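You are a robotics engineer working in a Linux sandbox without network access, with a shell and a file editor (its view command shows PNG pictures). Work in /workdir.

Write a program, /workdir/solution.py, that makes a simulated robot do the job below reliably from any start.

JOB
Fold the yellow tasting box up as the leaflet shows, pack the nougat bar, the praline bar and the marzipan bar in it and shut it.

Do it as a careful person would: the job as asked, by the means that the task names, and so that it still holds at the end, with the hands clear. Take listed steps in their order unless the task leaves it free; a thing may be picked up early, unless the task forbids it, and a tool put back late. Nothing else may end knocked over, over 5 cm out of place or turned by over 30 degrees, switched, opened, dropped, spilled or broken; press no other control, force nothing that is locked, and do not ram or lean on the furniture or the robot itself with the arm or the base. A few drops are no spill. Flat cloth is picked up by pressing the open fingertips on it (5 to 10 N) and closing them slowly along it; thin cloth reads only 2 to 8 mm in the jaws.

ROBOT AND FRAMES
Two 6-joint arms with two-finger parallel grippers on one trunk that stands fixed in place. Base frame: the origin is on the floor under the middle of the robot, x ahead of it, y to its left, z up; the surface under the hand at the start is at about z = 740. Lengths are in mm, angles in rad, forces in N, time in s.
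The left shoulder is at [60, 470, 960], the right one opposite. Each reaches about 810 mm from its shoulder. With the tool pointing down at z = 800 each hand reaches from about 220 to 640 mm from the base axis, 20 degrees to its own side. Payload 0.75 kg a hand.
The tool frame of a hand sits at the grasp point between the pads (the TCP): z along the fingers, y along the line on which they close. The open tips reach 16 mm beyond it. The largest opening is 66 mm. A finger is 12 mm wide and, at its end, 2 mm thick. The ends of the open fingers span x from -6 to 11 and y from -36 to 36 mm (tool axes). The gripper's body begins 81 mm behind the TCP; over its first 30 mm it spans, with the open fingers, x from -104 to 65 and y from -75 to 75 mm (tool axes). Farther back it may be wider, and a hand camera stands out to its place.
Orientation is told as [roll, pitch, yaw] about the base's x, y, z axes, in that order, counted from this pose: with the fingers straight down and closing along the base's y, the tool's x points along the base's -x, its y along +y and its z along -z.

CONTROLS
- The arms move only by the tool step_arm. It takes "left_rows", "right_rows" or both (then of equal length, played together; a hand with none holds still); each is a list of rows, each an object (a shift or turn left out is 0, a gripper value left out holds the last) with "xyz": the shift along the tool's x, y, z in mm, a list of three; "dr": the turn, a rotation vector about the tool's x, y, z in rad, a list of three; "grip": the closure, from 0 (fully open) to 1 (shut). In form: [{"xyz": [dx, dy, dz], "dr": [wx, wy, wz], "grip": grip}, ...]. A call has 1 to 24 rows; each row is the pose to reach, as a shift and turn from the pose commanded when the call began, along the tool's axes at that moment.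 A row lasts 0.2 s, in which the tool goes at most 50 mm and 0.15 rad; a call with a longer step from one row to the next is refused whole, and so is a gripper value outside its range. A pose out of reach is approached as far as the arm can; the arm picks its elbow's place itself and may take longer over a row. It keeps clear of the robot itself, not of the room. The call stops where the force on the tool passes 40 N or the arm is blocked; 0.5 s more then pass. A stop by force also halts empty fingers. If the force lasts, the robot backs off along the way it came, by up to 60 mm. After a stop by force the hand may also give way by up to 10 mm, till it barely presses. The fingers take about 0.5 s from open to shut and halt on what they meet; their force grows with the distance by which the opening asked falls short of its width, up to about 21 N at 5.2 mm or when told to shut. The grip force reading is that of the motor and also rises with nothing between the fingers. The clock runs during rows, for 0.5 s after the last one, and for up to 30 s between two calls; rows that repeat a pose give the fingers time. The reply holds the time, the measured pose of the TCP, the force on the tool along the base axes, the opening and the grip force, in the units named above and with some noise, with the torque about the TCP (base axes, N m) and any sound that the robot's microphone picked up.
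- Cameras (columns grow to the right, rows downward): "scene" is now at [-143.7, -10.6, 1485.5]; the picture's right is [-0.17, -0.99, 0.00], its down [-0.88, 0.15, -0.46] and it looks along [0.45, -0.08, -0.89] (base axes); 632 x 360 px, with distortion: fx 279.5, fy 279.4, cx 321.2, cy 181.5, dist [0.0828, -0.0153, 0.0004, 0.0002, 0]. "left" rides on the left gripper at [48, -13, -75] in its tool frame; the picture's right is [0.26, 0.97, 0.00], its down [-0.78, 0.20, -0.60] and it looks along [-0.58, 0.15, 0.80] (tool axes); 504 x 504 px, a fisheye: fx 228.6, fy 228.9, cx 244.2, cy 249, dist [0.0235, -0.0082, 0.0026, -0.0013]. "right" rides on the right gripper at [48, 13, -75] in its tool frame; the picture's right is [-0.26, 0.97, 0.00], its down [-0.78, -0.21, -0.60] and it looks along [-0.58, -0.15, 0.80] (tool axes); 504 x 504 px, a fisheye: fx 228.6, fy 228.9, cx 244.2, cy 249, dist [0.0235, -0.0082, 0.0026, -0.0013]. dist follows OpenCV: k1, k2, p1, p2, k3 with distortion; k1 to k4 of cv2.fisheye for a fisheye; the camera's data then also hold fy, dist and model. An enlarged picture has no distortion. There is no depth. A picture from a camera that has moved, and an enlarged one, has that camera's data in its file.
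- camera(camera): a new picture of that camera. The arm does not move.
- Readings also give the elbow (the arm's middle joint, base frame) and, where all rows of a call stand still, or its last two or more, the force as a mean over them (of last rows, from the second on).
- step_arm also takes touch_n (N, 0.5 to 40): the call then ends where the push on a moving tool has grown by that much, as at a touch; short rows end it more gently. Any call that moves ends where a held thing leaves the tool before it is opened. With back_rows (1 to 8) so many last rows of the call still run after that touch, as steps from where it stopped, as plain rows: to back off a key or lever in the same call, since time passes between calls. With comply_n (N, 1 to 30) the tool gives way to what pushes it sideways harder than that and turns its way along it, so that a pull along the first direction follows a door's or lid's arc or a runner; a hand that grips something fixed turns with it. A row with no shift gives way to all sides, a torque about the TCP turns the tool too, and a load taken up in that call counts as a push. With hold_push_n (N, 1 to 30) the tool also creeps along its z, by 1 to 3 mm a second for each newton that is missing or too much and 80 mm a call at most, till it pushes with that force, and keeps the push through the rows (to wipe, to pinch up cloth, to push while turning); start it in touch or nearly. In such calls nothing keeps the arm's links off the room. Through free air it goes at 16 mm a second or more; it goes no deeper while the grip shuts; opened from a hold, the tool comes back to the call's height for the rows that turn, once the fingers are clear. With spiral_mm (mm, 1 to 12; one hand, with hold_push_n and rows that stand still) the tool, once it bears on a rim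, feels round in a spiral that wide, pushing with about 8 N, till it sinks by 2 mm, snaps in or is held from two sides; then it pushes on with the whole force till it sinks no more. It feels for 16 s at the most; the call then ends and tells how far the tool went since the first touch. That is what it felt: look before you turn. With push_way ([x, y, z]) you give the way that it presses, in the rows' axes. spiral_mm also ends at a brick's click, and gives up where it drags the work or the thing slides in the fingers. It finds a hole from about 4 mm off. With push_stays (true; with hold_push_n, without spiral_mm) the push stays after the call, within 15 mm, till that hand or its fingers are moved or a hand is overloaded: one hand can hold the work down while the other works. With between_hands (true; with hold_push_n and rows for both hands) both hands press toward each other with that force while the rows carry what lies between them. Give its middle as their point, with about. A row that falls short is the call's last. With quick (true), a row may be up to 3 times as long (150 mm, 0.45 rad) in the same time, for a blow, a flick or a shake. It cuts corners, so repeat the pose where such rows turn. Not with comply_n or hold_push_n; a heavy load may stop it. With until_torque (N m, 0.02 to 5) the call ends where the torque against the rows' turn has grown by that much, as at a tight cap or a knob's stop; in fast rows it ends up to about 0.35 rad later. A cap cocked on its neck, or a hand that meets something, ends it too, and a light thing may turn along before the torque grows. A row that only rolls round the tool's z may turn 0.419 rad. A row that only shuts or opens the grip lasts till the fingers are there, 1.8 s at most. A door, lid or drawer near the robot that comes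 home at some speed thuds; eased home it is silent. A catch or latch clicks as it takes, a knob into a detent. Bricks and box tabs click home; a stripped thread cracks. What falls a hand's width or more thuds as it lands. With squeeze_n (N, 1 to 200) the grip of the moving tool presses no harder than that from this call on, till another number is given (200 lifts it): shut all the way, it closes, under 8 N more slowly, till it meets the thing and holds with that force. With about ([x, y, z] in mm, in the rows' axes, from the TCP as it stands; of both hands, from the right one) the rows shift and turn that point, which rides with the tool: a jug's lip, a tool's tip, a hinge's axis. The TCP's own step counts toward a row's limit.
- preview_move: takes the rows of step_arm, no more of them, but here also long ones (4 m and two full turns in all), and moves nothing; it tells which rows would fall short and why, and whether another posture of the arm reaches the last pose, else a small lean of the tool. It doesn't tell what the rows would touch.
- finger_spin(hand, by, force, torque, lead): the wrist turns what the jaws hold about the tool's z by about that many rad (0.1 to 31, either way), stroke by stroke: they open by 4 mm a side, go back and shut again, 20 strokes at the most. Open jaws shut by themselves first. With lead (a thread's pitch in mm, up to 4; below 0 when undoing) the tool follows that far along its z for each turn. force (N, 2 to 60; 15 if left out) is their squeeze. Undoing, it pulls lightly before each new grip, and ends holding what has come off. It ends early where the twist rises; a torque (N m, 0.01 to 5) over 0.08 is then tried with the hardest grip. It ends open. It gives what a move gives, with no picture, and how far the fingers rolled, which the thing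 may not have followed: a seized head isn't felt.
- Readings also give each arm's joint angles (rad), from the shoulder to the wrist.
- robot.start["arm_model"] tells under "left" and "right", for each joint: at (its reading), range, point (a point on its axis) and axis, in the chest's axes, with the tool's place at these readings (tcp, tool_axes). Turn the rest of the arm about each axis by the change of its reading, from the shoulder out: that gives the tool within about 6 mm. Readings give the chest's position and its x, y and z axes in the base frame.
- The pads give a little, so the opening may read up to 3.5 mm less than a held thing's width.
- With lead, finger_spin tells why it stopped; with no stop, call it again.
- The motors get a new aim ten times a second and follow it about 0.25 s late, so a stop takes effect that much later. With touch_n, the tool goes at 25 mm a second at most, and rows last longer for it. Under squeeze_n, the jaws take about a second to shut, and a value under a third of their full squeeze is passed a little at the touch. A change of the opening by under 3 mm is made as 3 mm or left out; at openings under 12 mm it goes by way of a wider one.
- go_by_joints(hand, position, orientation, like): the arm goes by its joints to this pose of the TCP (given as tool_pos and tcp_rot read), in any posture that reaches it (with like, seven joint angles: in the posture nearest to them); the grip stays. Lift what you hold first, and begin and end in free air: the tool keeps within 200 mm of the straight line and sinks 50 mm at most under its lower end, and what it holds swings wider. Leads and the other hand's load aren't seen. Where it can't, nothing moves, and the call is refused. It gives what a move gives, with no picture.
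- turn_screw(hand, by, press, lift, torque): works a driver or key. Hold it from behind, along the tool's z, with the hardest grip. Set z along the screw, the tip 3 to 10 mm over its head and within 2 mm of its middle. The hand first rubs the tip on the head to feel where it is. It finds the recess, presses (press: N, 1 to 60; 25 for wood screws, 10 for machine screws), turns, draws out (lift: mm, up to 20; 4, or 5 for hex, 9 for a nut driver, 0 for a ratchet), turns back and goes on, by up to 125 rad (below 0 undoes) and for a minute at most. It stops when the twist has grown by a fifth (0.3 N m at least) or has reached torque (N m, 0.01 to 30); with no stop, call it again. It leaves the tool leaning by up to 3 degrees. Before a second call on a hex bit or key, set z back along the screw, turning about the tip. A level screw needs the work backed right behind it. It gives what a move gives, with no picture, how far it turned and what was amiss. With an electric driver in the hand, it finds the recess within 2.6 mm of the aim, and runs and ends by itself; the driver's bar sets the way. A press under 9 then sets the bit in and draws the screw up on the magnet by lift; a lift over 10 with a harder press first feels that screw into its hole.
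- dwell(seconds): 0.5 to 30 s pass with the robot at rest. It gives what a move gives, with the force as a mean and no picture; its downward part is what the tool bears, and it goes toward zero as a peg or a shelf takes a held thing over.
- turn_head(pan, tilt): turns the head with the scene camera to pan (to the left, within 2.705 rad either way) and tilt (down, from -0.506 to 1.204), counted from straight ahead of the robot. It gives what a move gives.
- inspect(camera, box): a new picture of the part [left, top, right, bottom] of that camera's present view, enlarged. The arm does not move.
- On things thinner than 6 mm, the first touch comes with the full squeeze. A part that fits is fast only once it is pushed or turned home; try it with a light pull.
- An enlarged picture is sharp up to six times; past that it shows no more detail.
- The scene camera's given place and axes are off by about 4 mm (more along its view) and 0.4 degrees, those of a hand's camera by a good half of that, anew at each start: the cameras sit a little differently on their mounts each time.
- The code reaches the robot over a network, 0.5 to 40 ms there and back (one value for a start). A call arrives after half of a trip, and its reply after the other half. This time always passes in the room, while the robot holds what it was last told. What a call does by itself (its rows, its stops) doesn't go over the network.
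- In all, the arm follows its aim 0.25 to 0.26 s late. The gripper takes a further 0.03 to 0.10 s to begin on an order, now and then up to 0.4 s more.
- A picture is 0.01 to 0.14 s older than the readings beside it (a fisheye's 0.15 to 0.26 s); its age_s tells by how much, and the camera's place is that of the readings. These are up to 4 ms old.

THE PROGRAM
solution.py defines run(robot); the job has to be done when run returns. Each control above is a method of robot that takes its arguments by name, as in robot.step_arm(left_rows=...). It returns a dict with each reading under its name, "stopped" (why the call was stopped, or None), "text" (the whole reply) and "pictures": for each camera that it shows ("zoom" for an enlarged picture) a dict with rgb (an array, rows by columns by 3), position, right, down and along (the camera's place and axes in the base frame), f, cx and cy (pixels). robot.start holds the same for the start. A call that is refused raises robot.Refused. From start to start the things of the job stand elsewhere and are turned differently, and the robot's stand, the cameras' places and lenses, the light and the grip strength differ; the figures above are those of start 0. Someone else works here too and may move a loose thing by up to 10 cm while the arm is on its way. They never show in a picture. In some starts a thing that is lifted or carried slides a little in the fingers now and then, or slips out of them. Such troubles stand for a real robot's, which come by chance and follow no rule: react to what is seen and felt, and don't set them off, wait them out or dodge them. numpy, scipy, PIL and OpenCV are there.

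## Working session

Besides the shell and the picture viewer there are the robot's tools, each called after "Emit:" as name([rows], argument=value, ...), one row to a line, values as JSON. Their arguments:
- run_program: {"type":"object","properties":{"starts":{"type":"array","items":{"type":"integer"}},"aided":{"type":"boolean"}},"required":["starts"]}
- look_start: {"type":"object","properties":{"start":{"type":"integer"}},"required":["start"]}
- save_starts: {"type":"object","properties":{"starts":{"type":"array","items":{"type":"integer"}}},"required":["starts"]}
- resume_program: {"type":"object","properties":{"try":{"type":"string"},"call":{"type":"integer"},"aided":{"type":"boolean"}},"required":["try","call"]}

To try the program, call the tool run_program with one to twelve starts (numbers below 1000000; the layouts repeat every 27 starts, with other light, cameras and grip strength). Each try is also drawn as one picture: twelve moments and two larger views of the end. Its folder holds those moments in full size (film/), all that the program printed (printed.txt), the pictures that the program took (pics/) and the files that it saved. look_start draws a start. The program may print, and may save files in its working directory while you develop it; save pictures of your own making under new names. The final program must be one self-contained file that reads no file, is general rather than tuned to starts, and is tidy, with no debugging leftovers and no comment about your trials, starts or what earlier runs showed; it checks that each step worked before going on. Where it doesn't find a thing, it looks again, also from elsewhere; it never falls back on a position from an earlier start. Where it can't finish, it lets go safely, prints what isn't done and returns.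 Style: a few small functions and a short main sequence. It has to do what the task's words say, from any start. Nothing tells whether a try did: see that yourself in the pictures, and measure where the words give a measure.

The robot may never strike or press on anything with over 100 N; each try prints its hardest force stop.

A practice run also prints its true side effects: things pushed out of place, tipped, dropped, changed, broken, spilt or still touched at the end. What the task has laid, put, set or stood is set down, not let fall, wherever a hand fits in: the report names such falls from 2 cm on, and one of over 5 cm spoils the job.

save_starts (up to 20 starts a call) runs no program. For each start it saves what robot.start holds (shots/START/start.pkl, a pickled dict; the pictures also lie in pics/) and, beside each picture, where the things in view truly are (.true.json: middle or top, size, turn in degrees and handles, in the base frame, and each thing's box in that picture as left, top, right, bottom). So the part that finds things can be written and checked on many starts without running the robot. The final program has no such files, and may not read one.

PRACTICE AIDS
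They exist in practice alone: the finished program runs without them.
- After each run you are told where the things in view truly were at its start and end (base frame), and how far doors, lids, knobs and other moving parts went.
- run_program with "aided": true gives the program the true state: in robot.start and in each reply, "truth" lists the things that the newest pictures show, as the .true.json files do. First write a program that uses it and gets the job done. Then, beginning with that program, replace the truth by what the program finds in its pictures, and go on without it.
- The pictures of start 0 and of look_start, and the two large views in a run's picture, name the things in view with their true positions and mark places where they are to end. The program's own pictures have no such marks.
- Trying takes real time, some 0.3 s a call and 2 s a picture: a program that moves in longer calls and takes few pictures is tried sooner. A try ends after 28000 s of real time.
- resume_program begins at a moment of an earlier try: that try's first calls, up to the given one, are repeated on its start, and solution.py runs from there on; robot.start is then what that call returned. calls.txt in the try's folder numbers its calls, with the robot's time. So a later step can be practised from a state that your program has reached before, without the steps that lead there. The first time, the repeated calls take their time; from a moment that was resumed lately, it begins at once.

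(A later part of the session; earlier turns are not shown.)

```bash
cd /workdir && cat src/e_find.py src/g_bars.py src/h_main.py
```

```text
# ---------------------------------------------------------------- finding things

MIDDLE = np.array([0, 50, 0])  # of the flat blank, in the box's frame
BAR = np.array([(x, y, z) for x in (-17.3, 17.3) for y in (-31.3, 31.3) for z in (0.7, 19.3)])  # the rounded corners
WRAPPERS = {"nougat": (-0.8, -0.42, 0), "praline": (0, -0.8, -0.62), "marzipan": (-0.45, 0, -0.1)}  # log colours


def on_table(x, y, degrees=0):
    return shift(x, y, TABLE) @ spin(Z, degrees)


def scene_view(rig, point=(450, 0, TABLE), half=640):
    """An enlarged scene picture that shows `half` mm to either side of a point."""
    local = apply(inv(camera_pose(rig.scene)), point)
    middle, size = project(rig.scene, local), np.array([1, 0.6]) * half * rig.scene["f"] / local[2]
    picture = rig.call("inspect", camera="scene", box=[*(middle - size), *(middle + size)])["pictures"]["zoom"]
    return View(picture, shift(rig.lift * Z) @ camera_pose(picture))


def hand_view(arm):
    view = View(arm.rig.call("camera", camera=arm.name)["pictures"][arm.name], arm.pose() @ arm.mount)
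    for side in 1, -1:
        corners = view.pixels(apply(arm.pose(), (FINGER + arm.gap() / 2 * Y) * [1, side, 1]))
        view.hidden |= (cv2.fillPoly(np.uint8(view.hidden), [cv2.convexHull(np.int32(corners))], 1) > 0) & ~view.card
    return view


def search_box(view, box, ranges=None):
    """Tries the box all over the table, folded as it may be, and leaves it as it fits the picture best."""
    cover = cv2.blur(np.float32(view.card + 0.4 * view.hidden), (7, 7))
    places = np.mgrid[250:680:14, -350:350:14, TABLE:TABLE + 1].reshape(3, -1).T
    shapes = [(lid_down, box.angles) for lid_down in {False, box.angles["back wall"] > 20}]
    for share in (0.1, 0.4, 0.65, 0.9) if ranges else ():
        shapes.append((False, {**box.angles, **{name: r[int(share * len(r))] for name, r in ranges.items()}}))
    last, fits = box.pose, []
    for box.lid_down, box.angles in shapes:
        points, tries = apply(inv(box.pose), box.outlines()[0][::8]) - MIDDLE, [(1, last)]
        for yaw in range(0, 360, 8):
            scores = sample(cover, view.pixels(places[:, None] + apply(spin(Z, yaw), points))).mean(1)
            tries.append((scores.max(), shift(places[scores.argmax()]) @ spin(Z, yaw) @ shift(-MIDDLE)))
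        for _, box.pose in sorted(tries, key=lambda t: -t[0])[:8]:
            fit_box(view, box, slip=20)
            about_face = box.pose[:3, 0] @ last[:3, 0] < 0
            fits.append((view.misfit(box) * (1 + 0.4 * about_face), box.pose, box.lid_down, box.angles))
    _, box.pose, box.lid_down, box.angles = min(fits, key=lambda f: f[0])


def measure(view, box, ranges):
    """Tries the named creases at all the given angles and leaves them where they fit the picture best."""
    moving = MOVES[:, [NAMES.index(name) - 1 for name in ranges]].any(1)
    expected = np.array([box.angles[name] for name in ranges])

    def cost(angles):
        box.angles.update(zip(ranges, angles))
        m = view.match(box, view.blur + 1)
        own, good = moving[m.panels] & ~m.covered, m.found & (np.abs(m.misses) < view.blur)
        return (view.misfit(box) / 12 - (own & good).sum() + 0.3 * (own & ~good).sum()
                + 0.05 * np.abs(angles - expected).sum())

    box.angles.update(zip(ranges, min(product(*ranges.values()), key=cost)))


def survey(rig, ranges=None):
    """Finds the box with the scene camera and measures the named creases. The flat blank tells the camera's height."""
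    box, pose, angles = rig.box, rig.box.pose, dict(rig.box.angles)
    for _ in range(3):
        points = box.outlines()[0]
        view = scene_view(rig, (points.min(0) + points.max(0)) / 2 - 15 * X, 320)
        height = view.pose[2, 3]
        fit_box(view, box, slip=10, rise=6 if max(box.angles.values()) < 1 else 0.01)
        if ranges:
            measure(view, box, ranges)
        fit_box(view, box, bend=box.play(), reaches=(5, 3, 3))
        if view.agrees(box):
            rig.lift += view.pose[2, 3] - height
            return
        box.pose, box.angles = pose, dict(angles)
        search_box(scene_view(rig), box, ranges)
    raise Trouble("the box is not found")


def look(arm, slip=4.0, ranges=None):
    """Corrects the hand's place against the box by the hand's own camera, and measures the named creases."""
    box, view = arm.rig.box, hand_view(arm)
    before = arm.error, box.pose, dict(box.angles)
    if ranges:
        fit_box(view, box, arm, slip)
        measure(view, box, ranges)
        arm.error, box.pose = before[:2]
        view.pose = arm.pose() @ arm.mount
    fit_box(view, box, arm, slip, box.play(), reaches=(30, 20, 12, 8, 5, 3, 3))
    if not view.agrees(box):
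        arm.error, box.pose, box.angles = before
        raise Trouble("the box is not as it was")


def fit_bar(view, outline, rise):
    """The bar whose shape fits an outline in the picture, and by how many mm it misses it.

    `rise` tells how far in mm the camera's height may be off.
    """
    ways = np.array([(np.cos(a), np.sin(a)) for a in np.arange(16) * np.pi / 8]).T
    seen = (outline @ ways).max(0)
    scale = 50 / (seen[:8] + seen[8:]).mean()

    def pose(p):
        return shift(0, 0, p[3]) @ on_table(*p[:3])

    def misses(p):
        return np.r_[((view.pixels(apply(pose(p), BAR)) @ ways).max(0) - seen) * scale, p[3] / rise]

    start = least_squares(lambda p: view.pixels([*p, TABLE + 10]) - outline.mean(0), view.pose[:2, 3] + 1).x
    best = min((least_squares(misses, [*start, yaw, 0]) for yaw in (0, 60, 120)), key=lambda fit: fit.cost)
    return pose(best.x), np.sqrt(best.cost / 8)


def find_bar(view, name, near=(450, 0), within=560, rise=0.1):
    """The pose of a bar that the picture shows near a place, or None."""
    logs = np.log(view.rgb + 12)
    hue = logs - np.median(logs[~view.hidden & (view.yellow < 0.45)], 0)
    hue, wrapper = hue - hue.mean(2, keepdims=True), WRAPPERS[name] - np.mean(WRAPPERS[name])
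    along = hue @ unit(wrapper)
    mask = fill_gaps((along > 0.3 * np.linalg.norm(wrapper)) & (along > 0.8 * np.linalg.norm(hue, axis=2)), 5)
    blobs = cv2.findContours(np.uint8(mask), cv2.RETR_EXTERNAL, cv2.CHAIN_APPROX_NONE)[0]
    fits = [fit_bar(view, blob[:, 0], rise) for blob in sorted(blobs, key=len)[-4:] if len(blob) > 40]
    fits = [(miss, pose) for pose, miss in fits if miss < 3.5 and np.linalg.norm(pose[:2, 3] - near) < within]
    return min(fits, key=lambda f: f[0])[1] if fits else None


def in_the_way(x, y):
    """Whether the box or the hands will pass low over a point of the table."""
    return ((abs(y) < 130) | (abs(y) < 205) & (x < 590) | (np.hypot(x - 420, y) < 225)
            | (abs(x - 385) < 45) & (y > -240) & (y < 275))


def free_spot(view, near, barred=lambda x, y: False):
    """A place on bare table for a bar, in easy reach and not far from `near`."""
    x, y, z = np.mgrid[250:750:4, -620:620:4, TABLE:TABLE + 1][..., 0]
    logs = np.log(sample(view.picture["rgb"], view.pixels(np.stack([x, y, z], -1))).astype(np.float32) + 12)
    slope = cv2.morphologyEx(cv2.blur(logs, (3, 3)), cv2.MORPH_GRADIENT, np.ones((3, 3))).mean(2)
    plain = slope < max(0.05, 3 * np.median(slope))
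    patches = cv2.connectedComponents(np.uint8(plain), connectivity=4)[1]
    table = patches == np.bincount(patches[plain & (abs(y) < 400) & (x < 650)]).argmax()
    room = 4 * cv2.distanceTransform(np.pad(np.uint8(table & (barred(x, y) == 0)), 1), cv2.DIST_L2, 5)[1:-1, 1:-1]
    room[(np.hypot(x - 60, abs(y) - 470) > 550) | (near[1] * np.sign(y) < -80)] = 0
    best = np.argmax(10 * np.minimum(room, 70) - np.hypot(x - near[0], y - near[1]))
    require(room.flat[best] > 35, "there is no room to put a bar down")
    return on_table(x.flat[best], y.flat[best])


# ---------------------------------------------------------------- the bars

def locate_bar(rig, name):
    """Looks for a bar with the scene camera, then closer, then with the hands' cameras."""
    for y, half in (0, 640), (0, 250), (-350, 330), (350, 330):
        bar = find_bar(scene_view(rig, (450, y, TABLE), half), name)
        if bar is not None:
            return bar
    for arm in rig.right, rig.left:
        for y in 400, 150:
            arm.travel(hand_pose([440, -y * arm.side, 950], -Z, Y), 66, rest=1)
            bar = find_bar(hand_view(arm), name, rise=3)
            park(arm)
            if bar is not None:
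                return bar
    raise Trouble(f"the {name} bar is not found")


def plan_carry(rig, bar, goals):
    """The arm, grip and goal with which a bar is carried most upright, or None."""
    leans = [(pitch, roll) for pitch in (0, -12, 12, -24, 24, -36, 36) for roll in (0, -8, 8, -16, 16)]
    for pitch, roll in sorted(leans, key=lambda a: abs(a[0]) + 2.5 * abs(a[1])):
        plans = []
        for arm in rig.left, rig.right:
            for goal in goals if bar[1, 3] * arm.side < 60 else ():
                for flip in 1, -1:
                    grip = shift(11 * Z) @ spin(X, pitch) @ spin(Y, roll) @ hand_pose(0 * Z, -Z, flip * X)
                    poses = [bar, shift(75 * Z) @ bar, goal] + [shift(45 * Z) @ between(bar, goal, t / 9) for t in range(10)]
                    joints = np.array([solve(arm.side, pose @ grip) for pose in poses])
                    if within_reach(joints):
                        plans.append((np.abs(joints[:, 5]).max() + np.ptp(joints[:, 5]), arm, grip, goal))
        if plans:
            return min(plans, key=lambda plan: plan[0])[1:]
    return None


def holding(arm):
    return 28 < arm.gap() < 42


def come_over(arm, name, bar, grip):
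    """Brings the hand down to just over a bar, looking at it twice; gives the pose in which it lies."""
    for height in 75, 30:
        arm.move(shift(height * Z) @ bar @ grip, rest=1)
        seen = find_bar(hand_view(arm), name, bar[:2, 3], 30, rise=20)
        require(seen is not None and abs(seen[:3, 0] @ bar[:3, 0]) > 0.95, f"the {name} bar has been moved")
        bar = seen if seen[:3, 0] @ bar[:3, 0] > 0 else seen @ spin(Z, 180)
    return bar


def draw_nearer(rig, name, bar):
    """Draws a bar that lies too far off to be gripped toward the arm, under lightly pressing fingertips."""
    arm = rig.left if bar[1, 3] > 0 else rig.right
    out = unit(bar[:3, 3] - [60, -470 * arm.side, TABLE])
    grip = inv(bar) @ hand_pose(bar[:3, 3] + 21 * Z, 1.05 * out - Z, arm.side * out)
    arm.travel(shift(75 * Z) @ bar @ grip, 0)
    touch = come_over(arm, name, bar, grip) @ grip
    arm.move(touch, touch, forces=[0 * Z, -3 * Z], speed=25)
    arm.move(shift(-10 * out) @ touch, shift(-120 * out) @ touch, forces=-3 * Z - out, speed=40)


def pick(arm, name, bar, grip):
    """Takes a bar gently and lifts it a little; gives the pose in which it lay."""
    arm.travel(shift(75 * Z) @ bar @ grip, 66)
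    bar = come_over(arm, name, bar, grip)
    arm.move(bar @ grip, speed=50, gaps=56)
    arm.settle()
    arm.jaws(0, rows=8, squeeze_n=5)
    require(holding(arm), f"the {name} bar is not in the hand")
    arm.move(shift(26 * Z) @ bar @ grip, speed=50)
    return bar


def put_down(arm, pose):
    arm.move(pose, speed=40, rest=1)
    arm.jaws(42, squeeze_n=200)
    arm.rise()


def put_aside(rig, name, bar, spot):
    plan = plan_carry(rig, bar, [spot @ spin(Z, yaw) for yaw in range(0, 360, 30)])
    if not plan:
        return draw_nearer(rig, name, bar)
    arm, grip, goal = plan
    goal = shift(0, 0, pick(arm, name, bar, grip)[2, 3] - TABLE) @ goal @ grip
    arm.move(shift(26 * Z) @ goal)
    put_down(arm, goal)


def put_in(rig, name, bar, slot):
    """Carries a bar low to the box's side, over the wall and into its place; a far one is first brought nearer."""
    box = rig.box
    plan = plan_carry(rig, bar, [box.pose @ shift(slot, 3, CARD) @ spin(Z, yaw) for yaw in (0, 180)])
    if not plan:
        near = apply(box.pose, [170 * np.sign(slot or -bar[1, 3]), 0, 0])
        return put_aside(rig, name, bar, free_spot(scene_view(rig), near))
    arm, grip, goal = plan
    place = inv(box.pose) @ goal @ grip
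    beside = shift(135 * arm.side - slot, 0, 0) @ place
    pick(arm, name, bar, grip)
    arm.move(box.pose @ shift(23 * Z) @ beside, rest=1)
    try:
        look(arm)
        require(holding(arm), f"the {name} bar has slipped out")
    except Trouble:
        put_down(arm, shift(-26 * Z) @ arm.aim())
        raise
    arm.move(box.pose @ shift(44 * Z) @ beside)
    arm.settle()
    arm.move(box.pose @ shift(44 * Z) @ place, box.pose @ shift(22 * Z) @ place)
    arm.settle()
    put_down(arm, box.pose @ place)


def packed(box, bar):
    return (np.abs(apply(inv(box.pose) @ bar, BAR)[:, :2] - [0, 3]) < [72, 48]).all()


# ---------------------------------------------------------------- the job

def find_box(rig):
    park(*rig.arms)
    rig.play({arm: arm.swing(hand_pose([420, -130 * arm.side, 860], lean(20, 90 * arm.side), Y)) for arm in rig.arms})
    rig.feel_friction()
    for arm in rig.arms:
        picture = rig.call("camera", camera=arm.name)["pictures"][arm.name]
        arm.mount = find_mount(picture, inv(arm.read_pose()) @ camera_pose(picture), 66)
    park(*rig.arms)
    rig.call("turn_head", pan=0, tilt=0.9)
    rig.scene = rig.call("camera", camera="scene")["pictures"]["scene"]
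    rig.box = Box(on_table(450, 0))
    search_box(scene_view(rig), rig.box)
    survey(rig)


def let_go(rig):
    """Eases off, opens the jaws that may hold something and draws the hands back along their fingers."""
    for arm in rig.arms:
        with suppress(Trouble):
            arm.move(arm.pose())
            arm.jaws((arm.gap() + 26) * (arm.gap() > 1.5), squeeze_n=200)
    for arm in rig.arms:
        with suppress(Trouble):
            arm.move(shift(15 * Z) @ arm.aim() @ shift(-30 * Z))


def attempt(rig, action, *arguments):
    """Runs an action, takes the hands away and tells whether it ran to its end."""
    try:
        action(rig, *arguments)
        return True
    except Trouble as why:
        print(f"{action.__name__}: {why}")
        let_go(rig)
        return False
    finally:
        park(*rig.arms)


def set_out(rig, goal, slack=10):
    """Brings the box to within so many mm of a pose on the table."""
    rig.place = goal
    for _ in range(8):
        distance, angle = offset(rig.box, goal)
        if distance < slack and abs(angle) < 2 + slack / 5 and not rig.box.lid_down:
            return
        attempt(rig, slide, goal)
        survey(rig)
    raise Trouble("the box cannot be brought into place")


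def persist(rig, action, *arguments, ranges=None, done=lambda: True):
    """Repeats an action until it has run through and the box, measured anew, shows it done."""
    for slack in 35, 20, 10, 10:
        set_out(rig, rig.place, slack)
        finished = attempt(rig, action, *arguments)
        survey(rig, ranges)
        if finished and done():
            return
    raise Trouble(f"{action.__name__} has failed four times")


def fold(rig, name, least, action, *arguments):
    """Persists until a crease stays folded by at least so many degrees."""
    persist(rig, action, *arguments, ranges={name: range(0, 116, 3)}, done=lambda: rig.box.angles[name] >= least)


def clear_table(rig):
    """Puts aside the bars that lie where the box will be worked on."""
    for name in WRAPPERS:
        for _ in range(5):
            bar = locate_bar(rig, name)
            if not in_the_way(*apply(bar, BAR).T[:2]).any():
                break
            attempt(rig, put_aside, name, bar, free_spot(scene_view(rig), bar[:3, 3], in_the_way))
        else:
            raise Trouble(f"the {name} bar cannot be put aside")


def pack(rig):
    bars = {name: locate_bar(rig, name) for name in WRAPPERS}
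    slots = dict(zip(sorted(bars, key=lambda name: bars[name][1, 3]), (45, 0, -45)))
    for name, bar in bars.items():
        for _ in range(6):
            set_out(rig, NEAR, 40)
            attempt(rig, put_in, name, bar, slots[name])
            survey(rig)
            bar = locate_bar(rig, name)
            if packed(rig.box, bar):
                break
        else:
            raise Trouble(f"the {name} bar is not in the box")


def lay_out(rig):
    clear_table(rig)
    set_out(rig, NEAR)
    clear_table(rig)


def fold_sides(rig):
    for arm in rig.right, rig.left:
        fold(rig, arm.name + " side", 76, fold_side, arm)


def fold_ears(rig):
    for arm in rig.left, rig.right:
        for end, name in (-1, "front"), (1, "back"):
            fold(rig, f"{arm.name} {name} ear", 75, fold_ear, arm, end)


def fold_front(rig):
    set_out(rig, front_place(rig.right))
    fold(rig, "front wall", 30, raise_front)
    persist(rig, bend_inner_wall)
    persist(rig, lock_front)


def fold_back(rig):
    clear_table(rig)
    set_out(rig, ACROSS)
    fold(rig, "back wall", 28, raise_back)


def fold_lid(rig):
    set_out(rig, ACROSS, 20)
    fold(rig, "lid flap", 40, bend_on_lid, rig.left, "lid flap", 95, (0, 162), 90)
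    set_out(rig, NEAR)
    fold(rig, "left lid wing", 82, bend_on_lid, rig.left, "left lid wing", 155, (30, 156), 180)
    fold(rig, "right lid wing", 82, bend_on_lid, rig.right, "right lid wing", 155, (20, 160), 22)


def fill(rig):
    set_out(rig, NEAR)
    pack(rig)


def shut(rig):
    set_out(rig, ACROSS)
    persist(rig, shut_lid, ranges={"back wall": range(40, 91, 5), "lid": range(15, 101, 5)},
            done=lambda: rig.box.angles["lid"] >= 85)


STEPS = find_box, lay_out, fold_sides, fold_ears, fold_front, fold_back, fold_lid, fill, shut


def run(robot):
    rig = Rig(robot)
    for number, step in enumerate(STEPS):
        try:
            step(rig)
        except Trouble as why:
            let_go(rig)
            with suppress(Trouble):
                park(*rig.arms)
            print(f"Stopped: {why}. Not done: {', '.join(s.__name__.replace('_', ' ') for s in STEPS[number:])}.")
            return
    print("The box is folded, packed and shut.")
```

```bash
cd /workdir && cat src/c_see.py src/d_box.py
```

```text
# ---------------------------------------------------------------- pictures

def camera_pose(picture):
    m = shift(picture["position"])
    m[:3, :3] = np.column_stack([picture["right"], picture["down"], picture["along"]])
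    u, _, v = np.linalg.svd(m[:3, :3])
    m[:3, :3] = u @ v
    return m


def project(picture, points):
    """The pixels of points given in the camera's frame."""
    r = np.hypot(points[..., 0], points[..., 1]) + 1e-9
    k = picture.get("dist", [0, 0, 0, 0])
    if picture.get("model") == "fisheye":
        t = np.arctan2(r, points[..., 2])
        t = t * (1 + k[0] * t ** 2 + k[1] * t ** 4 + k[2] * t ** 6 + k[3] * t ** 8)
    else:
        t = r / np.maximum(points[..., 2], 1e-3)
        t = t * (1 + k[0] * t ** 2 + k[1] * t ** 4)
    return np.stack([picture["cx"] + picture["f"] * t / r * points[..., 0],
                     picture["cy"] + picture.get("fy", picture["f"]) * t / r * points[..., 1]], -1)


def sample(image, pixels):
    pixels = pixels.astype(np.float32)
    return cv2.remap(image, pixels[..., 0], pixels[..., 1], cv2.INTER_LINEAR)


def widen(mask, width):
    return cv2.dilate(np.uint8(mask), np.ones((width, width))) > 0


def fill_gaps(mask, width):
    return cv2.morphologyEx(np.uint8(mask), cv2.MORPH_CLOSE, np.ones((width, width))) > 0


def peaks(strength, offsets, width):
    """For each row, the offset and height of the best peak, near ones being preferred."""
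    k = np.argmax(strength * np.exp(-(offsets / width) ** 2 / 2), 1).clip(1, len(offsets) - 2)
    a, b, c = (strength[np.arange(len(k)), k + i] for i in (-1, 0, 1))
    return offsets[k] + (offsets[1] - offsets[0]) / 2 * np.clip((a - c) / (a - 2 * b + c - 1e-6), -1, 1), b


def robust_step(jacobian, misses, weights, scale, prior, drift):
    """Least squares that discount outliers; `prior` holds the step to -`drift`."""
    step = np.zeros(jacobian.shape[1])
    for slack in (3, 2, 1, 1, 1):
        w = weights / (1 + ((misses - jacobian @ step) / (slack * scale)) ** 2) ** 2
        step = np.linalg.solve(jacobian.T @ (jacobian * w[:, None]) + prior, jacobian.T @ (w * misses) - prior @ drift)
    return step


def finger_outline(gap):
    """Points along the fingertips' outline as the hand's camera sees it, their directions and insides."""
    edges = (((4.7, 0, 0), (-4.7, 0, 0), 0.15), ((4.7, 2.2, 0), (11.1, 14.9, -30), 0.08),
             ((-4.7, 0, 0), (-14.4, 2.55, -30), 0.08))
    points, tangents, insides = [], [], []
    for side in (1, -1):
        for a, b, margin in edges:
            a, b, c = ((np.array(p) + [0, gap / 2, 0]) * [1, side, 1] for p in (a, b, (0, 3, -10)))
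            for t in np.linspace(margin, 1 - margin, 12):
                points.append(a + t * (b - a))
                tangents.append(unit(b - a))
                insides.append(c)
    return np.array(points), np.array(tangents), np.array(insides)


def outward(picture, points, tangents, insides):
    """The pixels of edge points and the unit normals that point away from their insides."""
    pixels = project(picture, points)
    d = project(picture, points + 0.1 * tangents) - pixels
    normals = d[:, ::-1] * [1, -1] / (np.linalg.norm(d, axis=1, keepdims=True) + 1e-9)
    return pixels, normals * np.sign(((pixels - project(picture, insides)) * normals).sum(1, keepdims=True))


def find_mount(picture, mount, gap):
    """The camera's place on its hand, corrected by where it sees the open fingertips."""
    light = cv2.GaussianBlur(np.log(picture["rgb"].mean(2, dtype=np.float32) + 20), (0, 0), 0.7)
    points, tangents, insides = finger_outline(gap)
    for reach in (25, 20, 12, 6, 3, 2, 2):
        view = inv(mount)
        pixels, normals = outward(picture, apply(view, points), tangents @ view[:3, :3].T, apply(view, insides))
        offsets = np.arange(-reach - 0.5, reach + 0.6, 0.5)
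        profile = sample(light, pixels[:, None] + offsets[:, None] * normals[:, None])
        misses, height = peaks(profile[:, 2:] - profile[:, :-2], offsets[1:-1], reach)
        jacobian = np.stack([((project(picture, apply(view, points - 0.1 * e)) - pixels) * normals).sum(1) * 10
                             for e in np.eye(3)], 1)
        step = robust_step(jacobian, misses, 1.0 * (height > 0.08), max(reach / 4, 0.6), np.eye(3) * 0.01, np.zeros(3))
        mount = shift(step) @ mount
    return mount



# ---------------------------------------------------------------- the box

# The box's frame lies on the table under the middle of the base, x to its right side and y to
# its lid. Each panel has its parent and its outline in the flat blank, counter-clockwise; the
# outline's last two corners are the ends of its crease.
CARD = 3.0
PANELS = {
    "base": (None, [(-81.5, -61.5), (81.5, -61.5), (81.5, 61.5), (-81.5, 61.5)]),
    "front wall": ("base", [(-82.5, -98.5), (82.5, -98.5), (82.5, -61.5), (-82.5, -61.5)]),
    "wall top": ("front wall", [(-78.5, -104.8), (78.5, -104.8), (78.5, -98.5), (-78.5, -98.5)]),
    "inner wall": ("wall top", [(-75.5, -139.5), (-62.5, -139.5), (-61, -142.5), (-28.5, -142.5), (-27, -139.5),
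                                (27, -139.5), (28.5, -142.5), (61, -142.5), (62.5, -139.5), (75.5, -139.5),
                                (78.5, -104.8), (-78.5, -104.8)]),
    "back wall": ("base", [(82.5, 99.7), (-82.5, 99.7), (-82.5, 61.5), (82.5, 61.5)]),
    "lid": ("back wall", [(77.5, 211.6), (-77.5, 211.6), (-77.5, 99.7), (77.5, 99.7)]),
    "lid flap": ("lid", [(60.5, 242), (-60.5, 242), (-72.5, 211.6), (72.5, 211.6)]),
    "right side": ("base", [(118.3, -58.3), (118.3, 59.3), (81.5, 59.3), (81.5, -58.3)]),
    "right front ear": ("right side", [(84, -104.8), (106, -104.8), (116, -85), (116, -58.3), (84, -58.3)]),
    "right back ear": ("right side", [(116, 84), (106.5, 103.5), (84, 103.5), (84, 59.3), (116, 59.3)]),
    "right lid wing": ("lid", [(84, 108.3), (89.5, 111.5), (97.5, 121), (105.8, 137.5), (105.8, 195), (76, 206.5), (76, 105.5)]),
}
PANELS.update({name.replace("right", "left"): (parent.replace("right", "left"),
                                               [(-x, y) for x, y in outline[-3::-1] + outline[:-3:-1]])
               for name, (parent, outline) in PANELS.items() if "right" in name})
NAMES = list(PANELS)
LOCKED = {"front wall": 89, "wall top": 88, "inner wall": 91, "left side": 89, "right side": 89, "left front ear": 89,
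          "right front ear": 89}
SLOTS = [[(x, -56.5), (x, -52), (x + 36.5, -52), (x + 36.5, -56.5)] for x in (-63, 26.5)]


def crease(name):
    """The middle of a panel's crease in the flat blank, and the axis about which it folds up."""
    a, b = (np.array([x, y, CARD / 2]) for x, y in PANELS[name][1][-2:])
    return (a + b) / 2, unit(b - a)


def lineage(name):
    return [name] + lineage(PANELS[name][0]) if name else []


def edge_marks():
    """Points along all outlines: their places, directions, panels, and the crease each lies on, if any."""
    marks = []
    for name, outline in [(name, outline) for name, (_, outline) in PANELS.items()] + [("base", s) for s in SLOTS]:
        corners = np.column_stack([outline, np.full(len(outline), CARD / 2)])
        joined = [n for n in NAMES[1:] if name in (n, PANELS[n][0])]
        for a, b in zip(corners, np.roll(corners, -1, 0)):
            count = int(np.linalg.norm(b - a) / 4)
            for t in (np.arange(count) + 0.5) / max(count, 1):
                p = a + t * (b - a)
                on = [n for n in joined if np.linalg.norm(np.cross(p - crease(n)[0], crease(n)[1])) < 2
                      and abs(unit(b - a) @ crease(n)[1]) > 0.99
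                      and np.linalg.norm(p - crease(n)[0]) < np.linalg.norm(crease(n)[0][:2] - PANELS[n][1][-1]) + 2]
                marks.append((p, unit(b - a), NAMES.index(name), NAMES.index(on[0]) if on else 0))
    return [np.array(column) for column in zip(*marks)]


MARKS = edge_marks()
MOVES = np.array([[n in lineage(name) for n in NAMES[1:]] for name in NAMES])


class Box:
    """The box's pose and the angle of each crease in degrees, as far as they are known."""

    def __init__(self, pose):
        self.pose, self.angles = pose, dict.fromkeys(NAMES, 0.0)
        self.locked = False  # the front wall's tabs have clicked
        self.lid_down = False  # pressed on its lid, the box lifts its tray

    def frames(self):
        """For each panel, what takes its points from the flat blank to the robot's frame."""
        point, axis = crease("back wall")
        frames = {"base": self.pose @ spin(axis, -self.angles["back wall"] * self.lid_down, point)}
        for name in NAMES[1:]:
            point, axis = crease(name)
            frames[name] = frames[PANELS[name][0]] @ spin(axis, self.angles[name], point)
        return frames

    def outlines(self):
        """All outline points in the robot's frame, and how the panel of each is turned."""
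        frames = np.array(list(self.frames().values()))[MARKS[2]]
        return np.einsum("nij,nj->ni", frames[:, :3, :3], MARKS[0]) + frames[:, :3, 3], frames[:, :3, :3]

    def play(self):
        """How many degrees each crease may be off; one that has not been bent is flat."""
        return [0.01 if abs(self.angles[name]) < 1 or self.locked and name in LOCKED else 5.0 for name in NAMES[1:]]

    def way(self, *vector):
        """A direction or a force, from the box's frame to the robot's."""
        return self.pose[:3, :3] @ np.ravel(vector)

    def hands(self, along, across, part=(0, 0, 0)):
        """What gives the pose of a hand, turned like this, whose `part` is at a point of the box's frame."""
        return lambda *point: self.pose @ hand_pose(np.ravel(point), along, across, part)

    def visible_edges(self, eye):
        """The outline points of the faces turned to the eye: places, directions, insides, panels."""
        _, directions, panels, creases = MARKS
        points, turns = self.outlines()
        facing = ((eye - points) * turns[:, :, 2]).sum(1) / np.linalg.norm(eye - points, axis=1)
        points = points + np.sign(facing)[:, None] * turns[:, :, 2] * CARD / 2
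        folded = np.array(list(self.angles.values()))[creases] > 50
        seen = (np.abs(facing) > 0.12) & ((creases == 0) | (folded & (facing < 0)))
        for i, (frame, (_, outline)) in enumerate(zip(self.frames().values(), PANELS.values())):
            p, e = apply(inv(frame), points) - Z * CARD / 2, apply(inv(frame), eye) - Z * CARD / 2
            t = p[:, 2] / (p[:, 2] - e[2] + 1e-9)
            hit = p[:, :2] + t[:, None] * (e[:2] - p[:, :2])
            hull = cv2.convexHull(np.float32(outline))[:, 0]
            sides = np.roll(hull, -1, 0) - hull
            inside = ((hit[:, None, 1] - hull[:, 1]) * sides[:, 0] - (hit[:, None, 0] - hull[:, 0]) * sides[:, 1]
                      > -np.linalg.norm(sides, axis=1)).all(1)
            seen &= ~(inside & (t > 0) & (t < 1) & (panels != i))
        tangents = np.einsum("nij,nj->ni", turns, directions)
        return points[seen], tangents[seen], (points + np.cross(turns[:, :, 2], tangents))[seen], panels[seen]


class View:
    """A picture made ready for finding the edges of yellow card."""

    def __init__(self, picture, pose):
        rgb = cv2.GaussianBlur(picture["rgb"].astype(np.float32), (0, 0), 0.7)
        self.picture, self.pose, self.rgb = picture, pose, rgb
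        self.yellow = np.clip(np.log((np.minimum(rgb[..., 0], rgb[..., 1]) + 12) / (rgb[..., 2] + 12)), 0, 1.1)
        self.light = rgb.max(2)
        self.card = self.yellow > 0.6
        # The dark hands and the bars may hide card, and its cut edges are not yellow.
        self.wrapper = np.uint8((self.light + 12 > 1.6 * (rgb.min(2) + 12)) & (self.yellow < 0.3))
        other = self.wrapper | (self.light < 0.45 * np.percentile(np.r_[self.light[self.card], 160], 70))
        edge, self.blur = (15, 4) if picture.get("model") == "fisheye" else (1, 2)
        self.hidden = ~self.card & (fill_gaps(other, edge + 20) | fill_gaps(other | self.card, edge))

    def pixels(self, points):
        return project(self.picture, apply(inv(self.pose), points))

    def shape(self, box):
        """The pixels that the box should cover."""
        shape = np.zeros(self.card.shape, np.uint8)
        for frame, (_, outline) in zip(box.frames().values(), PANELS.values()):
            corners = np.column_stack([outline, np.full(len(outline), CARD / 2)])
            rim = np.linspace(corners, np.roll(corners, -1, 0), 8, endpoint=False, axis=1).reshape(-1, 3)
            cv2.fillPoly(shape, [np.int32(self.pixels(apply(frame, rim)).round())], 1)
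        return shape > 0

    def misfit(self, box):
        """The area in which the box's shape and the yellow in the picture differ."""
        shape = self.shape(box)
        return ((shape != self.card) & widen(shape, 41) & ~self.hidden).sum()

    def agrees(self, box):
        """Whether the box's shape covers the yellow and its free outline lies on edges."""
        shape, m = self.shape(box), self.match(box, 5)
        spots, good = tuple(np.int32(m.pixels.round()).T[::-1]), m.found & (np.abs(m.misses) < 2.5)
        free = widen(~shape, 13)[spots] & (good | ~widen(self.hidden & ~fill_gaps(self.card, 15), 9)[spots])
        return good[free].sum() / (free.sum() + 1) > 0.45 + 1.5 * self.misfit(box) / ((shape & self.card).sum() + 1)

    def match(self, box, reach):
        """For each outline point in view, how far outside of it the card ends in the picture."""
        points, tangents, insides, panels = box.visible_edges(self.pose[:3, 3])
        view = inv(self.pose)
        local = apply(view, points)
        pixels, normals = outward(self.picture, local, tangents @ view[:3, :3].T, apply(view, insides))
        height, width = self.light.shape
        shown = (np.abs(pixels - [width / 2, height / 2]) < [width / 2 - 4, height / 2 - 4]).all(1) & (local[:, 2] > 15)
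        require(shown.any(), "the box is not in view")
        points, local, pixels, normals, panels = (a[shown] for a in (points, local, pixels, normals, panels))
        offsets = np.arange(-reach - 4, reach + 4.1, 0.5)
        line = pixels[:, None] + offsets[:, None] * normals[:, None]
        yellow, light = sample(self.yellow, line), sample(self.light, line)
        hidden = (light[:, 16:] < 0.45 * light[:, :-16]) & (light[:, 16:] < 75) & (yellow[:, 16:] < 0.25)
        hidden |= sample(self.wrapper, line[:, 16:]) > 0
        drop = (yellow[:, 7:-9] - yellow[:, 9:-7]) * (yellow[:, 4:-12] > 0.55) * ~hidden
        misses, strength = peaks(drop, offsets[8:-8], reach)
        slopes = np.stack([((project(self.picture, local + 0.1 * e) - pixels) * normals).sum(1) * 10
                           for e in view[:3, :3].T], 1)
        return SimpleNamespace(points=points, panels=panels, pixels=pixels, slopes=slopes, misses=misses,
                               found=strength > 0.08, covered=(yellow.max(1) < 0.3) & (light.max(1) < 75))


def fit_box(view, box, arm=None, slip=4.0, bend=0.01, rise=0.01, reaches=(20, 12, 8, 5, 3, 3)):
    """Refines the box's pose and angles, and the errors of the arm that bears the camera.

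    `slip` tells in mm how far the box may have slid, `rise` how far the camera's height may be off,
    and `bend` in degrees how far each crease may be off.
    """
    spread = np.r_[slip, slip, rise, np.radians(slip / 3), np.radians(np.broadcast_to(bend, len(NAMES) - 1)), [0.015] * 6]
    prior, total = np.diag(4 / spread ** 2), np.zeros(len(spread))
    for reach in reaches:
        m, frames = view.match(box, reach), box.frames()
        axes = [Z] + [frames[n][:3, :3] @ crease(n)[1] for n in NAMES[1:]]
        pivots = [box.pose[:3, 3]] + [apply(frames[n], crease(n)[0]) for n in NAMES[1:]]
        joints, points = joint_axes(arm.side, arm.read_joints() + arm.error) if arm else np.zeros((2, 6, 3))
        turns = (np.cross(np.r_[axes, -joints], m.points[:, None] - np.r_[pivots, points]) * m.slopes[:, None]).sum(2)
        turns[:, 1:-6] *= MOVES[m.panels] - box.lid_down * MOVES[NAMES.index("back wall")] * 1
        step = robust_step(np.c_[m.slopes, turns], m.misses, 1.0 * m.found, max(reach / 3, 0.8),
                           prior * max(1, reach / 4) ** 2, total)
        total += step
        box.pose = shift(*step[:2], 0) @ turn(Z * step[3], box.pose[:3, 3]) @ box.pose
        for name, change in zip(NAMES[1:], np.degrees(step[4:-6])):
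            box.angles[name] += change
        if arm:
            arm.error = arm.error + step[-6:]
        view.pose = arm.pose() @ arm.mount if arm else shift(-step[2] * Z) @ view.pose
```

```bash
cd /workdir && cat dev.py e_full.py mk.sh sm.py tr.py last.sh ed.py; cat lib.py | head -80
```

```text
# ---------------------------------------------------------------- DEV ONLY
import pickle, copy, time, traceback
np.set_printoptions(precision=1,suppress=True,linewidth=200)
_L=open('log.txt','w'); _S={}; _N=[0]; _T0=time.time()
def log(*a): _L.write(f'#{_N[0]} '+' '.join(str(x) for x in a)+'\n'); _L.flush()
_call=Rig.call
def _c(self,control,**k):
    r=_call(self,control,**k); _N[0]+=1
    if r.get('pictures'): self.picsum=int(list(r['pictures'].values())[0]['rgb'].sum())
    if control=='dwell' and 'truth' in self.robot.start: _keep(self); peek(self)
    if 'truth' in r and r.get('pictures'): self.truth=r['truth']
    for l in r['text'].split('\n'):
        if any(w in l for w in('sound','heard','short','click','clear')): log('TXT',l)
    _keep(self)
    return r
Rig.call=_c
def _keep(rig):
    st={k:v for k,v in rig.__dict__.items() if k not in('robot','left','right','arms','reply','view')}
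    if st.get('scene'): st['scene']={k:v for k,v in st['scene'].items() if k!='rgb'}
    if isinstance(st.get('box'),Box): st['box']=dict(st['box'].__dict__)
    _S[_N[0]]=copy.deepcopy((st,[{k:v for k,v in a.__dict__.items() if k!='rig'} for a in(rig.left,rig.right)],{k:v for k,v in rig.reply.items() if k not in('pictures','truth')}))
def mark(rig,tag=''):
    _keep(rig); log('MARK',tag,'t',rig.reply['time_s'],'real',int(time.time()-_T0))
def resume(robot,run,n):
    import glob
    st,arms,reply=pickle.load(open(glob.glob(f'/workdir/runs/{run}*/state.pkl')[0],'rb'))[n]
    rig=Rig.__new__(Rig); rig.lift=0; rig.__dict__.update(st); rig.robot=robot; rig.reply=reply; _N[0]=n
    if isinstance(st.get('box'),dict): rig.box=Box.__new__(Box); rig.box.lid_down=False; rig.box.locked=st['box']['angles']['inner wall']>75; rig.box.__dict__.update(st['box'])
    for nm,d in zip(('left','right'),arms):
        a=Arm.__new__(Arm); a.__dict__.update(d); a.rig=rig; setattr(rig,nm,a); a.__dict__.setdefault('strain',np.zeros(6)); a.__dict__.setdefault('opening',a.gap())
        if 'unsure' not in d: a.unsure=True; a.friction=FRICTION.copy()
    rig.arms=rig.left,rig.right
    return rig
def truth(rig,tag=''):
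    T=getattr(rig,'truth',None) or rig.robot.start.get('truth')
    if T is None: return
    if isinstance(T,dict): T=T['things']
    o=[];A={}
    for t in T:
        n=t['name'].replace('yellow tasting box','').strip()
        if n=='': o.append(f"{t['centre'][0]:.0f},{t['centre'][1]:.0f},{t['yaw']:.0f}"+(f" tilt {t['tilt']}" if t['tilt'] else '')); A['box']=t
        elif 'now' in t:
            A[n]=t['now']
            if abs(t['now'])>1.5: o.append(f"{short(n)}={t['now']:.0f}")
    log('  TRUE',tag,' '.join(o)); return A
def show(arm,B,tag='',part=(0,0,0)):
    log(tag,arm.name,'at',apply(inv(B)@arm.pose(),part),'aim',apply(inv(B)@arm.aim(),part),'gap',arm.gap())
def zoom(rig,p,w=70):
    if not hasattr(rig,'P'): rig.P={k:v for k,v in rig.call('camera',camera='scene')['pictures']['scene'].items() if k!='rgb'}
    P=rig.P; d=np.array(p)-P['position']; z=d@P['along']
    u,v=P['cx']+P['f']*(d@P['right'])/z, P['cy']+P['f']*(d@P['down'])/z
    return rig.call('inspect',camera='scene',box=[u-w,v-w*.57,u+w,v+w*.57])['pictures']['zoom']
_run=run
def run(robot):
    try: experiment(robot)
    except Exception: log('EXC',[(f.name,f.lineno) for f in traceback.extract_tb(__import__('sys').exc_info()[2])][1:],repr(__import__('sys').exc_info()[1])[:300])
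    pickle.dump(_S,open('state.pkl','wb'))

def short(n): return {'right side':'RS','left side':'LS','lid':'lid','lid flap':'flap'}.get(n) or ''.join(w[0] for w in n.split()).upper()
def state(box): return f"{box.pose[0,3]:.0f},{box.pose[1,3]:.0f},{np.degrees(np.arctan2(box.pose[1,0],box.pose[0,0])):.0f} "+' '.join(f'{short(k)}={v:.0f}' for k,v in box.angles.items() if abs(v)>3)
def overlay(view,m):
    im=view.picture['rgb'].copy()
    for p,g in zip(m.pixels,m.good): cv2.circle(im,tuple(int(round(v)) for v in p),1,(0,0,255) if g else (255,0,0),-1)
    cv2.imwrite(f'v{_N[0]:03d}.jpg',im[:,:,::-1])
def adopt(rig):
    A=truth(rig)
    for k,v in A.items():
        if k in rig.box.angles: rig.box.angles[k]=v

def tbars(rig):
    T=rig.truth; T=T['things'] if isinstance(T,dict) else T
    return ' '.join(f"{t['name'][:3]}({t['centre'][0]:.0f},{t['centre'][1]:.0f},{t['centre'][2]:.0f},{t['yaw']:.0f}{',tilt%d'%t['tilt'] if t['tilt'] else ''})" for t in T if 'bar' in t['name'])
def diff(rig):
    T=getattr(rig,'truth',None)
    if T is None: return state(rig.box)
    T=T['things'] if isinstance(T,dict) else T; o=[]; box=rig.box
    for t in T:
        n=t['name'].replace('yellow tasting box','').strip()
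        if n=='': o.append(f"{t['centre'][0]:.0f},{t['centre'][1]:.0f},{t['yaw']:.0f}"+(f" tilt{t['tilt']}" if t['tilt'] else '')+f" d({box.pose[0,3]-t['centre'][0]:.0f},{box.pose[1,3]-t['centre'][1]:.0f},{(np.degrees(np.arctan2(box.pose[1,0],box.pose[0,0]))-t['yaw']+180)%360-180:.0f})")
        elif 'now' in t and n in box.angles:
            a,b=t['now'],box.angles[n]; last=_last.get(n,0)
            if abs(a-b)>6: o.append(f"{short(n)}={a:.0f}/{b:.0f}")
            elif abs(a-last)>3: o.append(f"{short(n)}={a:.0f}")
            else: continue
            _last[n]=a
    return ' '.join(o)
_last={}; _q=[]
_agrees=View.agrees
def _ag(view,box):
    ok=_agrees(view,box); a=view.misfit(box)/((view.shape(box)&view.card).sum()+1); _q.append(f'{a:.2f}'+'!'*(not ok)); _q.append(view)
    if a>0.12 or not ok: pickle.dump((view.picture,view.pose,dict(box.__dict__)),open(f'bad{_N[0]}.pkl','wb'))
    return ok
View.agrees=_ag
def _flush(rig,tag):
    r=[x for x in _q[::2]]; v=_q[-1] if _q else None; _q.clear()
    if v is not None:
        try:
            m=v.match(rig.box,3); m.good=m.found&(np.abs(m.misses)<1.5); overlay(v,m)
        except Trouble: pass
    log(tag,*r,diff(rig)); _keep(rig)
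_look=look
def look(arm,*a,**k):
    p=arm.pose(); _keep(arm.rig); _S[-_N[0]-1]=_S[_N[0]]
    try: _look(arm,*a,**k)
    finally: _flush(arm.rig,f' look {arm.name[0]} {(arm.pose()-p)[:3,3].round().astype(int).tolist()}'.replace(', ',','))
_survey=survey
def survey(rig,*a):
    try: _survey(rig,*a)
    finally: _flush(rig,' survey')
_attempt=attempt
FAILS=[2]
def attempt(rig,action,*a):
    assert FAILS[0]>0,'too many failures'
    log(action.__name__,*[getattr(x,'name',x) for x in a if not isinstance(x,np.ndarray)]); _near[0]=(999,''); ok=_attempt(rig,action,*a)
    if _near[0][0]<15: log('  peek NEAR',*_near[0])
    FAILS[0]-=not ok
    return ok
_print=print
def print(*a): log('PRINT',*a,[(f.name,f.lineno) for f in traceback.extract_tb(__import__('sys').exc_info()[2])][1:4])
_locate=locate_bar
def locate_bar(rig,name):
    b=_locate(rig,name)
    if name=='nougat' or hasattr(rig,'verbose'): log(' bar',name,b[:2,3].round(),tbars(rig) if hasattr(rig,'truth') else '')
    return b
def peek(rig,tag=''):
    rig.call('camera',camera='scene'); log('  peek',tag,diff(rig))
def steps(rig,a,b):
    for i in range(a,b): STEPS[i](rig); mark(rig,f'after {i} {STEPS[i].__name__}')
def where_from(robot,*runs):
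    import glob
    for r in runs:
        for f in glob.glob(f'/workdir/runs/{r}*/state.pkl'):
            for n,(st,arms,reply) in pickle.load(open(f,'rb')).items():
                if reply['time_s']==robot.start['time_s'] and np.allclose(reply['left_tool_pos'],robot.start['left_tool_pos'],atol=.3): best=(f.split('/')[3],n)
    return resume(robot,*best)

def tip(arm,part=(0,0,0)): return str(apply(inv(arm.rig.box.pose)@arm.pose(),part).round().astype(int).tolist()).replace(' ','')
_hold=hold
def hold(arm,*a,**k): _hold(arm,*a,**k); log('  held',a[:2],tip(arm))
def ftip(f):
    p=apply(inv(f.box.pose)@f.arm.pose(),f.part(f.arm.gap()))-f.origin; q=apply(inv(f.box.pose)@f.arm.aim(),f.part(f.arm.opening))-f.origin
    return f'({p@f.out:.0f},{p[2]:.0f}) aim ({q@f.out:.0f},{q[2]:.0f})'
VERB=[0]
_fm=Finger.move
def _fmove(self,*a,**k):
    _fm(self,*a,**k)
    if VERB[0]: log('   f',ftip(self))
Finger.move=_fmove

def _boxes(g):
    b=[((-20,-75,-126),(20,75,-90)),((20,-30,-125),(65,30,-85)),((-107,-25,-130),(-20,25,-97)),((-122,-25,-172),(-20,25,-130)),((-30,-35,-240),(30,35,-126))]
    for w,t,z0,z1 in (9,6,-20,0),(17,15,-45,-20),(26,24,-90,-45):
        b+=[((-w,g/2,z0),(w,g/2+t,z1)),((-w,-g/2-t,z0),(w,-g/2,z1))]
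    return np.array(b,float)
_G=np.mgrid[0:1:5j,0:1:7j,0:1:3j].reshape(3,-1).T
def clearance(a,ga,b,gb):
    best=(999,'')
    for (p,gp),(q,gq),fl in ((a,ga),(b,gb),1),((b,gb),(a,ga),-1):
        A,B=_boxes(gp),_boxes(gq); P=apply(inv(q)@p,A[:,None,0]+_G*(A[:,None,1]-A[:,None,0]))
        d=np.maximum(B[:,0]-P[:,:,None],P[:,:,None]-B[:,1]); d=(np.linalg.norm(np.maximum(d,0),axis=-1)+np.minimum(d.max(-1),0)).min(1)
        i,j=np.unravel_index(d.argmin(),d.shape); N=['rail','cam','dummy','dummy2','wrist']+['finger']*6
        best=min(best,(int(d.min()),'-'.join([N[i],N[j]][::fl])))
    return best
_play=Rig.play; _near=[(999,'')]
def _p(self,paths,*a,**k):
    for i in range(0,max(len(p) for p in paths.values())+1,2):
        v=[]
        for arm in self.arms:
            q,_,g=paths[arm][min(i,len(paths[arm])-1)] if arm in paths else (arm.goal,0,arm.opening)
            v+=[links(arm.side,q+arm.error)[-1],g]
        if np.linalg.norm(v[0][:3,3]-v[2][:3,3])<320: _near[0]=min(_near[0],(*clearance(*v),_N[0]))
    _play(self,paths,*a,**k)
Rig.play=_p
def experiment(robot):
    VERB[0]=1; FAILS[0]=7; steps(Rig(robot),0,9)
#!/bin/sh
cd /workdir; cat src/*.py dev.py $EXTRA e.py > solution.py; python3 chk.py
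import sys,glob,re
AB=dict(put_aside='aside',fold_side='side',fold_ear='ear',pry_front='pry',raise_front='raise',bend_inner_wall='bend',lock_front='lock',slide='slide',start_back='startb',bend_on_lid='onlid',raise_back='back',put_in='in',shut_lid='shut')
for d in sorted(glob.glob(f'runs/{sys.argv[1]}*'),key=lambda s:int(s.split('start')[1])):
    o=[]; act=None
    for l in open(d+'/log.txt'):
        w=l.split()
        if len(w)<2: continue
        if w[1] in AB or w[1]=='shove':
            act=w; o.append(f"{w[0]}{AB.get(w[1],w[1])}")
            s='L' if 'left' in w else 'R'
            key=dict(fold_side=s+'S',fold_ear=s+('F' if '-1' in w else 'B')+'E',pry_front='WT',raise_front='FW',bend_inner_wall='WT',lock_front='FW',start_back='BW',bend_on_lid='flap' if 'flap' in w else s+'LW',raise_back='BW',shut_lid='lid').get(w[1])
        elif w[1]=='survey' and act:
            m=re.search(rf' {key}=(\S+)',l); 
            if m: o[-1]+='='+m[1]
            if len(w)>2 and '!' in w[2] and act[1]!='slide': o[-1]+=f'(mis{w[2]})'
        elif w[1]=='PRINT': o[-1]+=' <<'+re.sub(r"\(the readings.*?one|a move fell short: |the force on the tool passed its limit|[']",'',l.split(':',1)[-1]).strip()[:130]+'>>'
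        elif w[1]=='EXC': o.append('\n   '+w[0]+' EXC '+l.strip()[-150:])
        elif w[1]=='TXT' and 'click' not in l: o[-1]+=' {'+' '.join(w[2:])[:60]+'}'
        elif w[1]=='MARK' and 'shut' in l: o.append('DONE '+w[0])
    print(d[5:],*o)
from lib import *
def tr(run,a,b,arms='lr',box=False):
    S=pickle.load(open(glob.glob(f'runs/{run}*/state.pkl')[0],'rb'))
    for n in range(a,b):
        r=FakeRig(run,n); M=inv(r.box.pose) if box else shift(0,0,-740)
        print(n,r.reply['time_s'],*[f"{x.name[0]} {(M@x.pose())[:3,3]} aim {(M@x.aim())[:3,3]} g{x.gap():.0f} F{np.round(r.reply[x.name+'_ft_force'])}" for x in (r.left,r.right) if x.name[0] in arms],(r.reply['stopped'] or '')[:30])
if __name__=='__main__':
    tr(sys.argv[1],int(sys.argv[2]),int(sys.argv[3]),sys.argv[4],len(sys.argv)>5)
#!/bin/sh
# last.sh RUN [from-call] [to-call]: logs of all starts of a run
cd /workdir; for r in runs/$1*; do echo; echo "== $r"; awk -v n=${2:-0} -v m=${3:-9999} '{c=substr($1,2)+0; if (c>=n && c<=m) print}' $r/log.txt | sed -E 's/ d\(-?[0-4],-?[0-4],-?[0-2]\)//; s/  +/ /g' | awk '{ if ($2=="f") printf " %s/%s", $3,$5; else if ($2=="look"||$2=="held"||$2=="peek"||$2=="survey") { $1=""; printf " |%s",$0 } else printf "\n%s",$0}' | cut -c1-${W:-420}; done
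def sub(f,*pairs):
    s=open(f).read()
    for a,b in zip(pairs[::2],pairs[1::2]):
        assert a in s,a
        s=s.replace(a,b)
    open(f,'w').write(s)
def put(f,name,text):
    """replace top-level def or method"""
    import re
    s=open(f).read(); m=re.search(r'^( *)def '+name+r'\(.*?(?=^\1(?:def |class |# ---|[A-Z_, ]+ = )|^(?:def |class |# ---|[A-Z_, ]+ = )|\Z)',s,re.S|re.M); assert m,name
    tail=s[m.start():m.end()]; nl=len(tail)-len(tail.rstrip('\n'))
    open(f,'w').write(s[:m.start()]+text.strip('\n')+'\n'*nl+s[m.end():])
import glob,json,pickle,sys,copy,time
for _f in sorted(glob.glob('/workdir/src/*.py')): exec(compile(open(_f).read(),_f,'exec'))
np.set_printoptions(precision=1,suppress=True,linewidth=200)
def load(f):
    P=json.load(open(f+'.json')); P['rgb']=cv2.imread(f+'.png')[:,:,::-1].copy(); return P
def draw(view,m,s=1):
    im=cv2.resize(view.picture['rgb'],None,fx=s,fy=s)
    for p,g in zip(m.pixels,m.good): cv2.circle(im,tuple(int(round(v)) for v in (p+.5)*s-.5),1,(0,0,255) if g else (255,0,0),-1)
    return im
def save(ims,cols=2,name='m.png'):
    h=max(i.shape[0] for i in ims); w=max(i.shape[1] for i in ims)
    ims=[np.pad(i,((0,h-i.shape[0]),(0,w-i.shape[1]),(0,0))) for i in ims]; ims+=[ims[0]*0]*(-len(ims)%cols)
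    cv2.imwrite(name,np.vstack([np.hstack(ims[i:i+cols]) for i in range(0,len(ims),cols)])[:,:,::-1])
def ang(box): return {k:round(v,1) for k,v in box.angles.items() if abs(v)>1.5}
def where(m): return np.array([m[0,3],m[1,3],np.degrees(np.arctan2(m[1,0],m[0,0]))])
class FakeRig:
    def __init__(s,run,n):
        st,arms,s.reply=pickle.load(open(glob.glob(f'/workdir/runs/{run}*/state.pkl')[0],'rb'))[n]
        s.__dict__.update(st)
        if isinstance(st.get('box'),dict): s.box=Box.__new__(Box); s.box.lid_down=False; s.box.locked=st['box']['angles']['inner wall']>75; s.box.__dict__.update(st['box'])
        for nm,d in zip(('left','right'),arms):
            a=Arm.__new__(Arm); a.__dict__.update(d); a.rig=s; setattr(s,nm,a)
def picture(run,n,_c={}):
    d=glob.glob(f'/workdir/runs/{run}*')[0]
    if d not in _c: _c[d]={int(cv2.imread(f).sum()):f[:-4] for f in glob.glob(d+'/pics/*.png')}
    return load(_c[d][FakeRig(run,n).picsum])
def true_angles(r):
    T=r.truth; T=T['things'] if isinstance(T,dict) else T
    return {t['name'].replace('yellow tasting box','').strip():t['now'] for t in T if 'now' in t}
def looks(d,acts,kind):
    act=None
    for l in open(d+'/log.txt'):
        w=l.split()
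        if len(w)>1 and not l.split(' ',1)[1].startswith(' ') and w[1] not in('TXT','PRINT','MARK'): act=w[1]
        if act in acts and ' '.join(w[1:3]).startswith(kind): yield int(w[0][1:]),act
```

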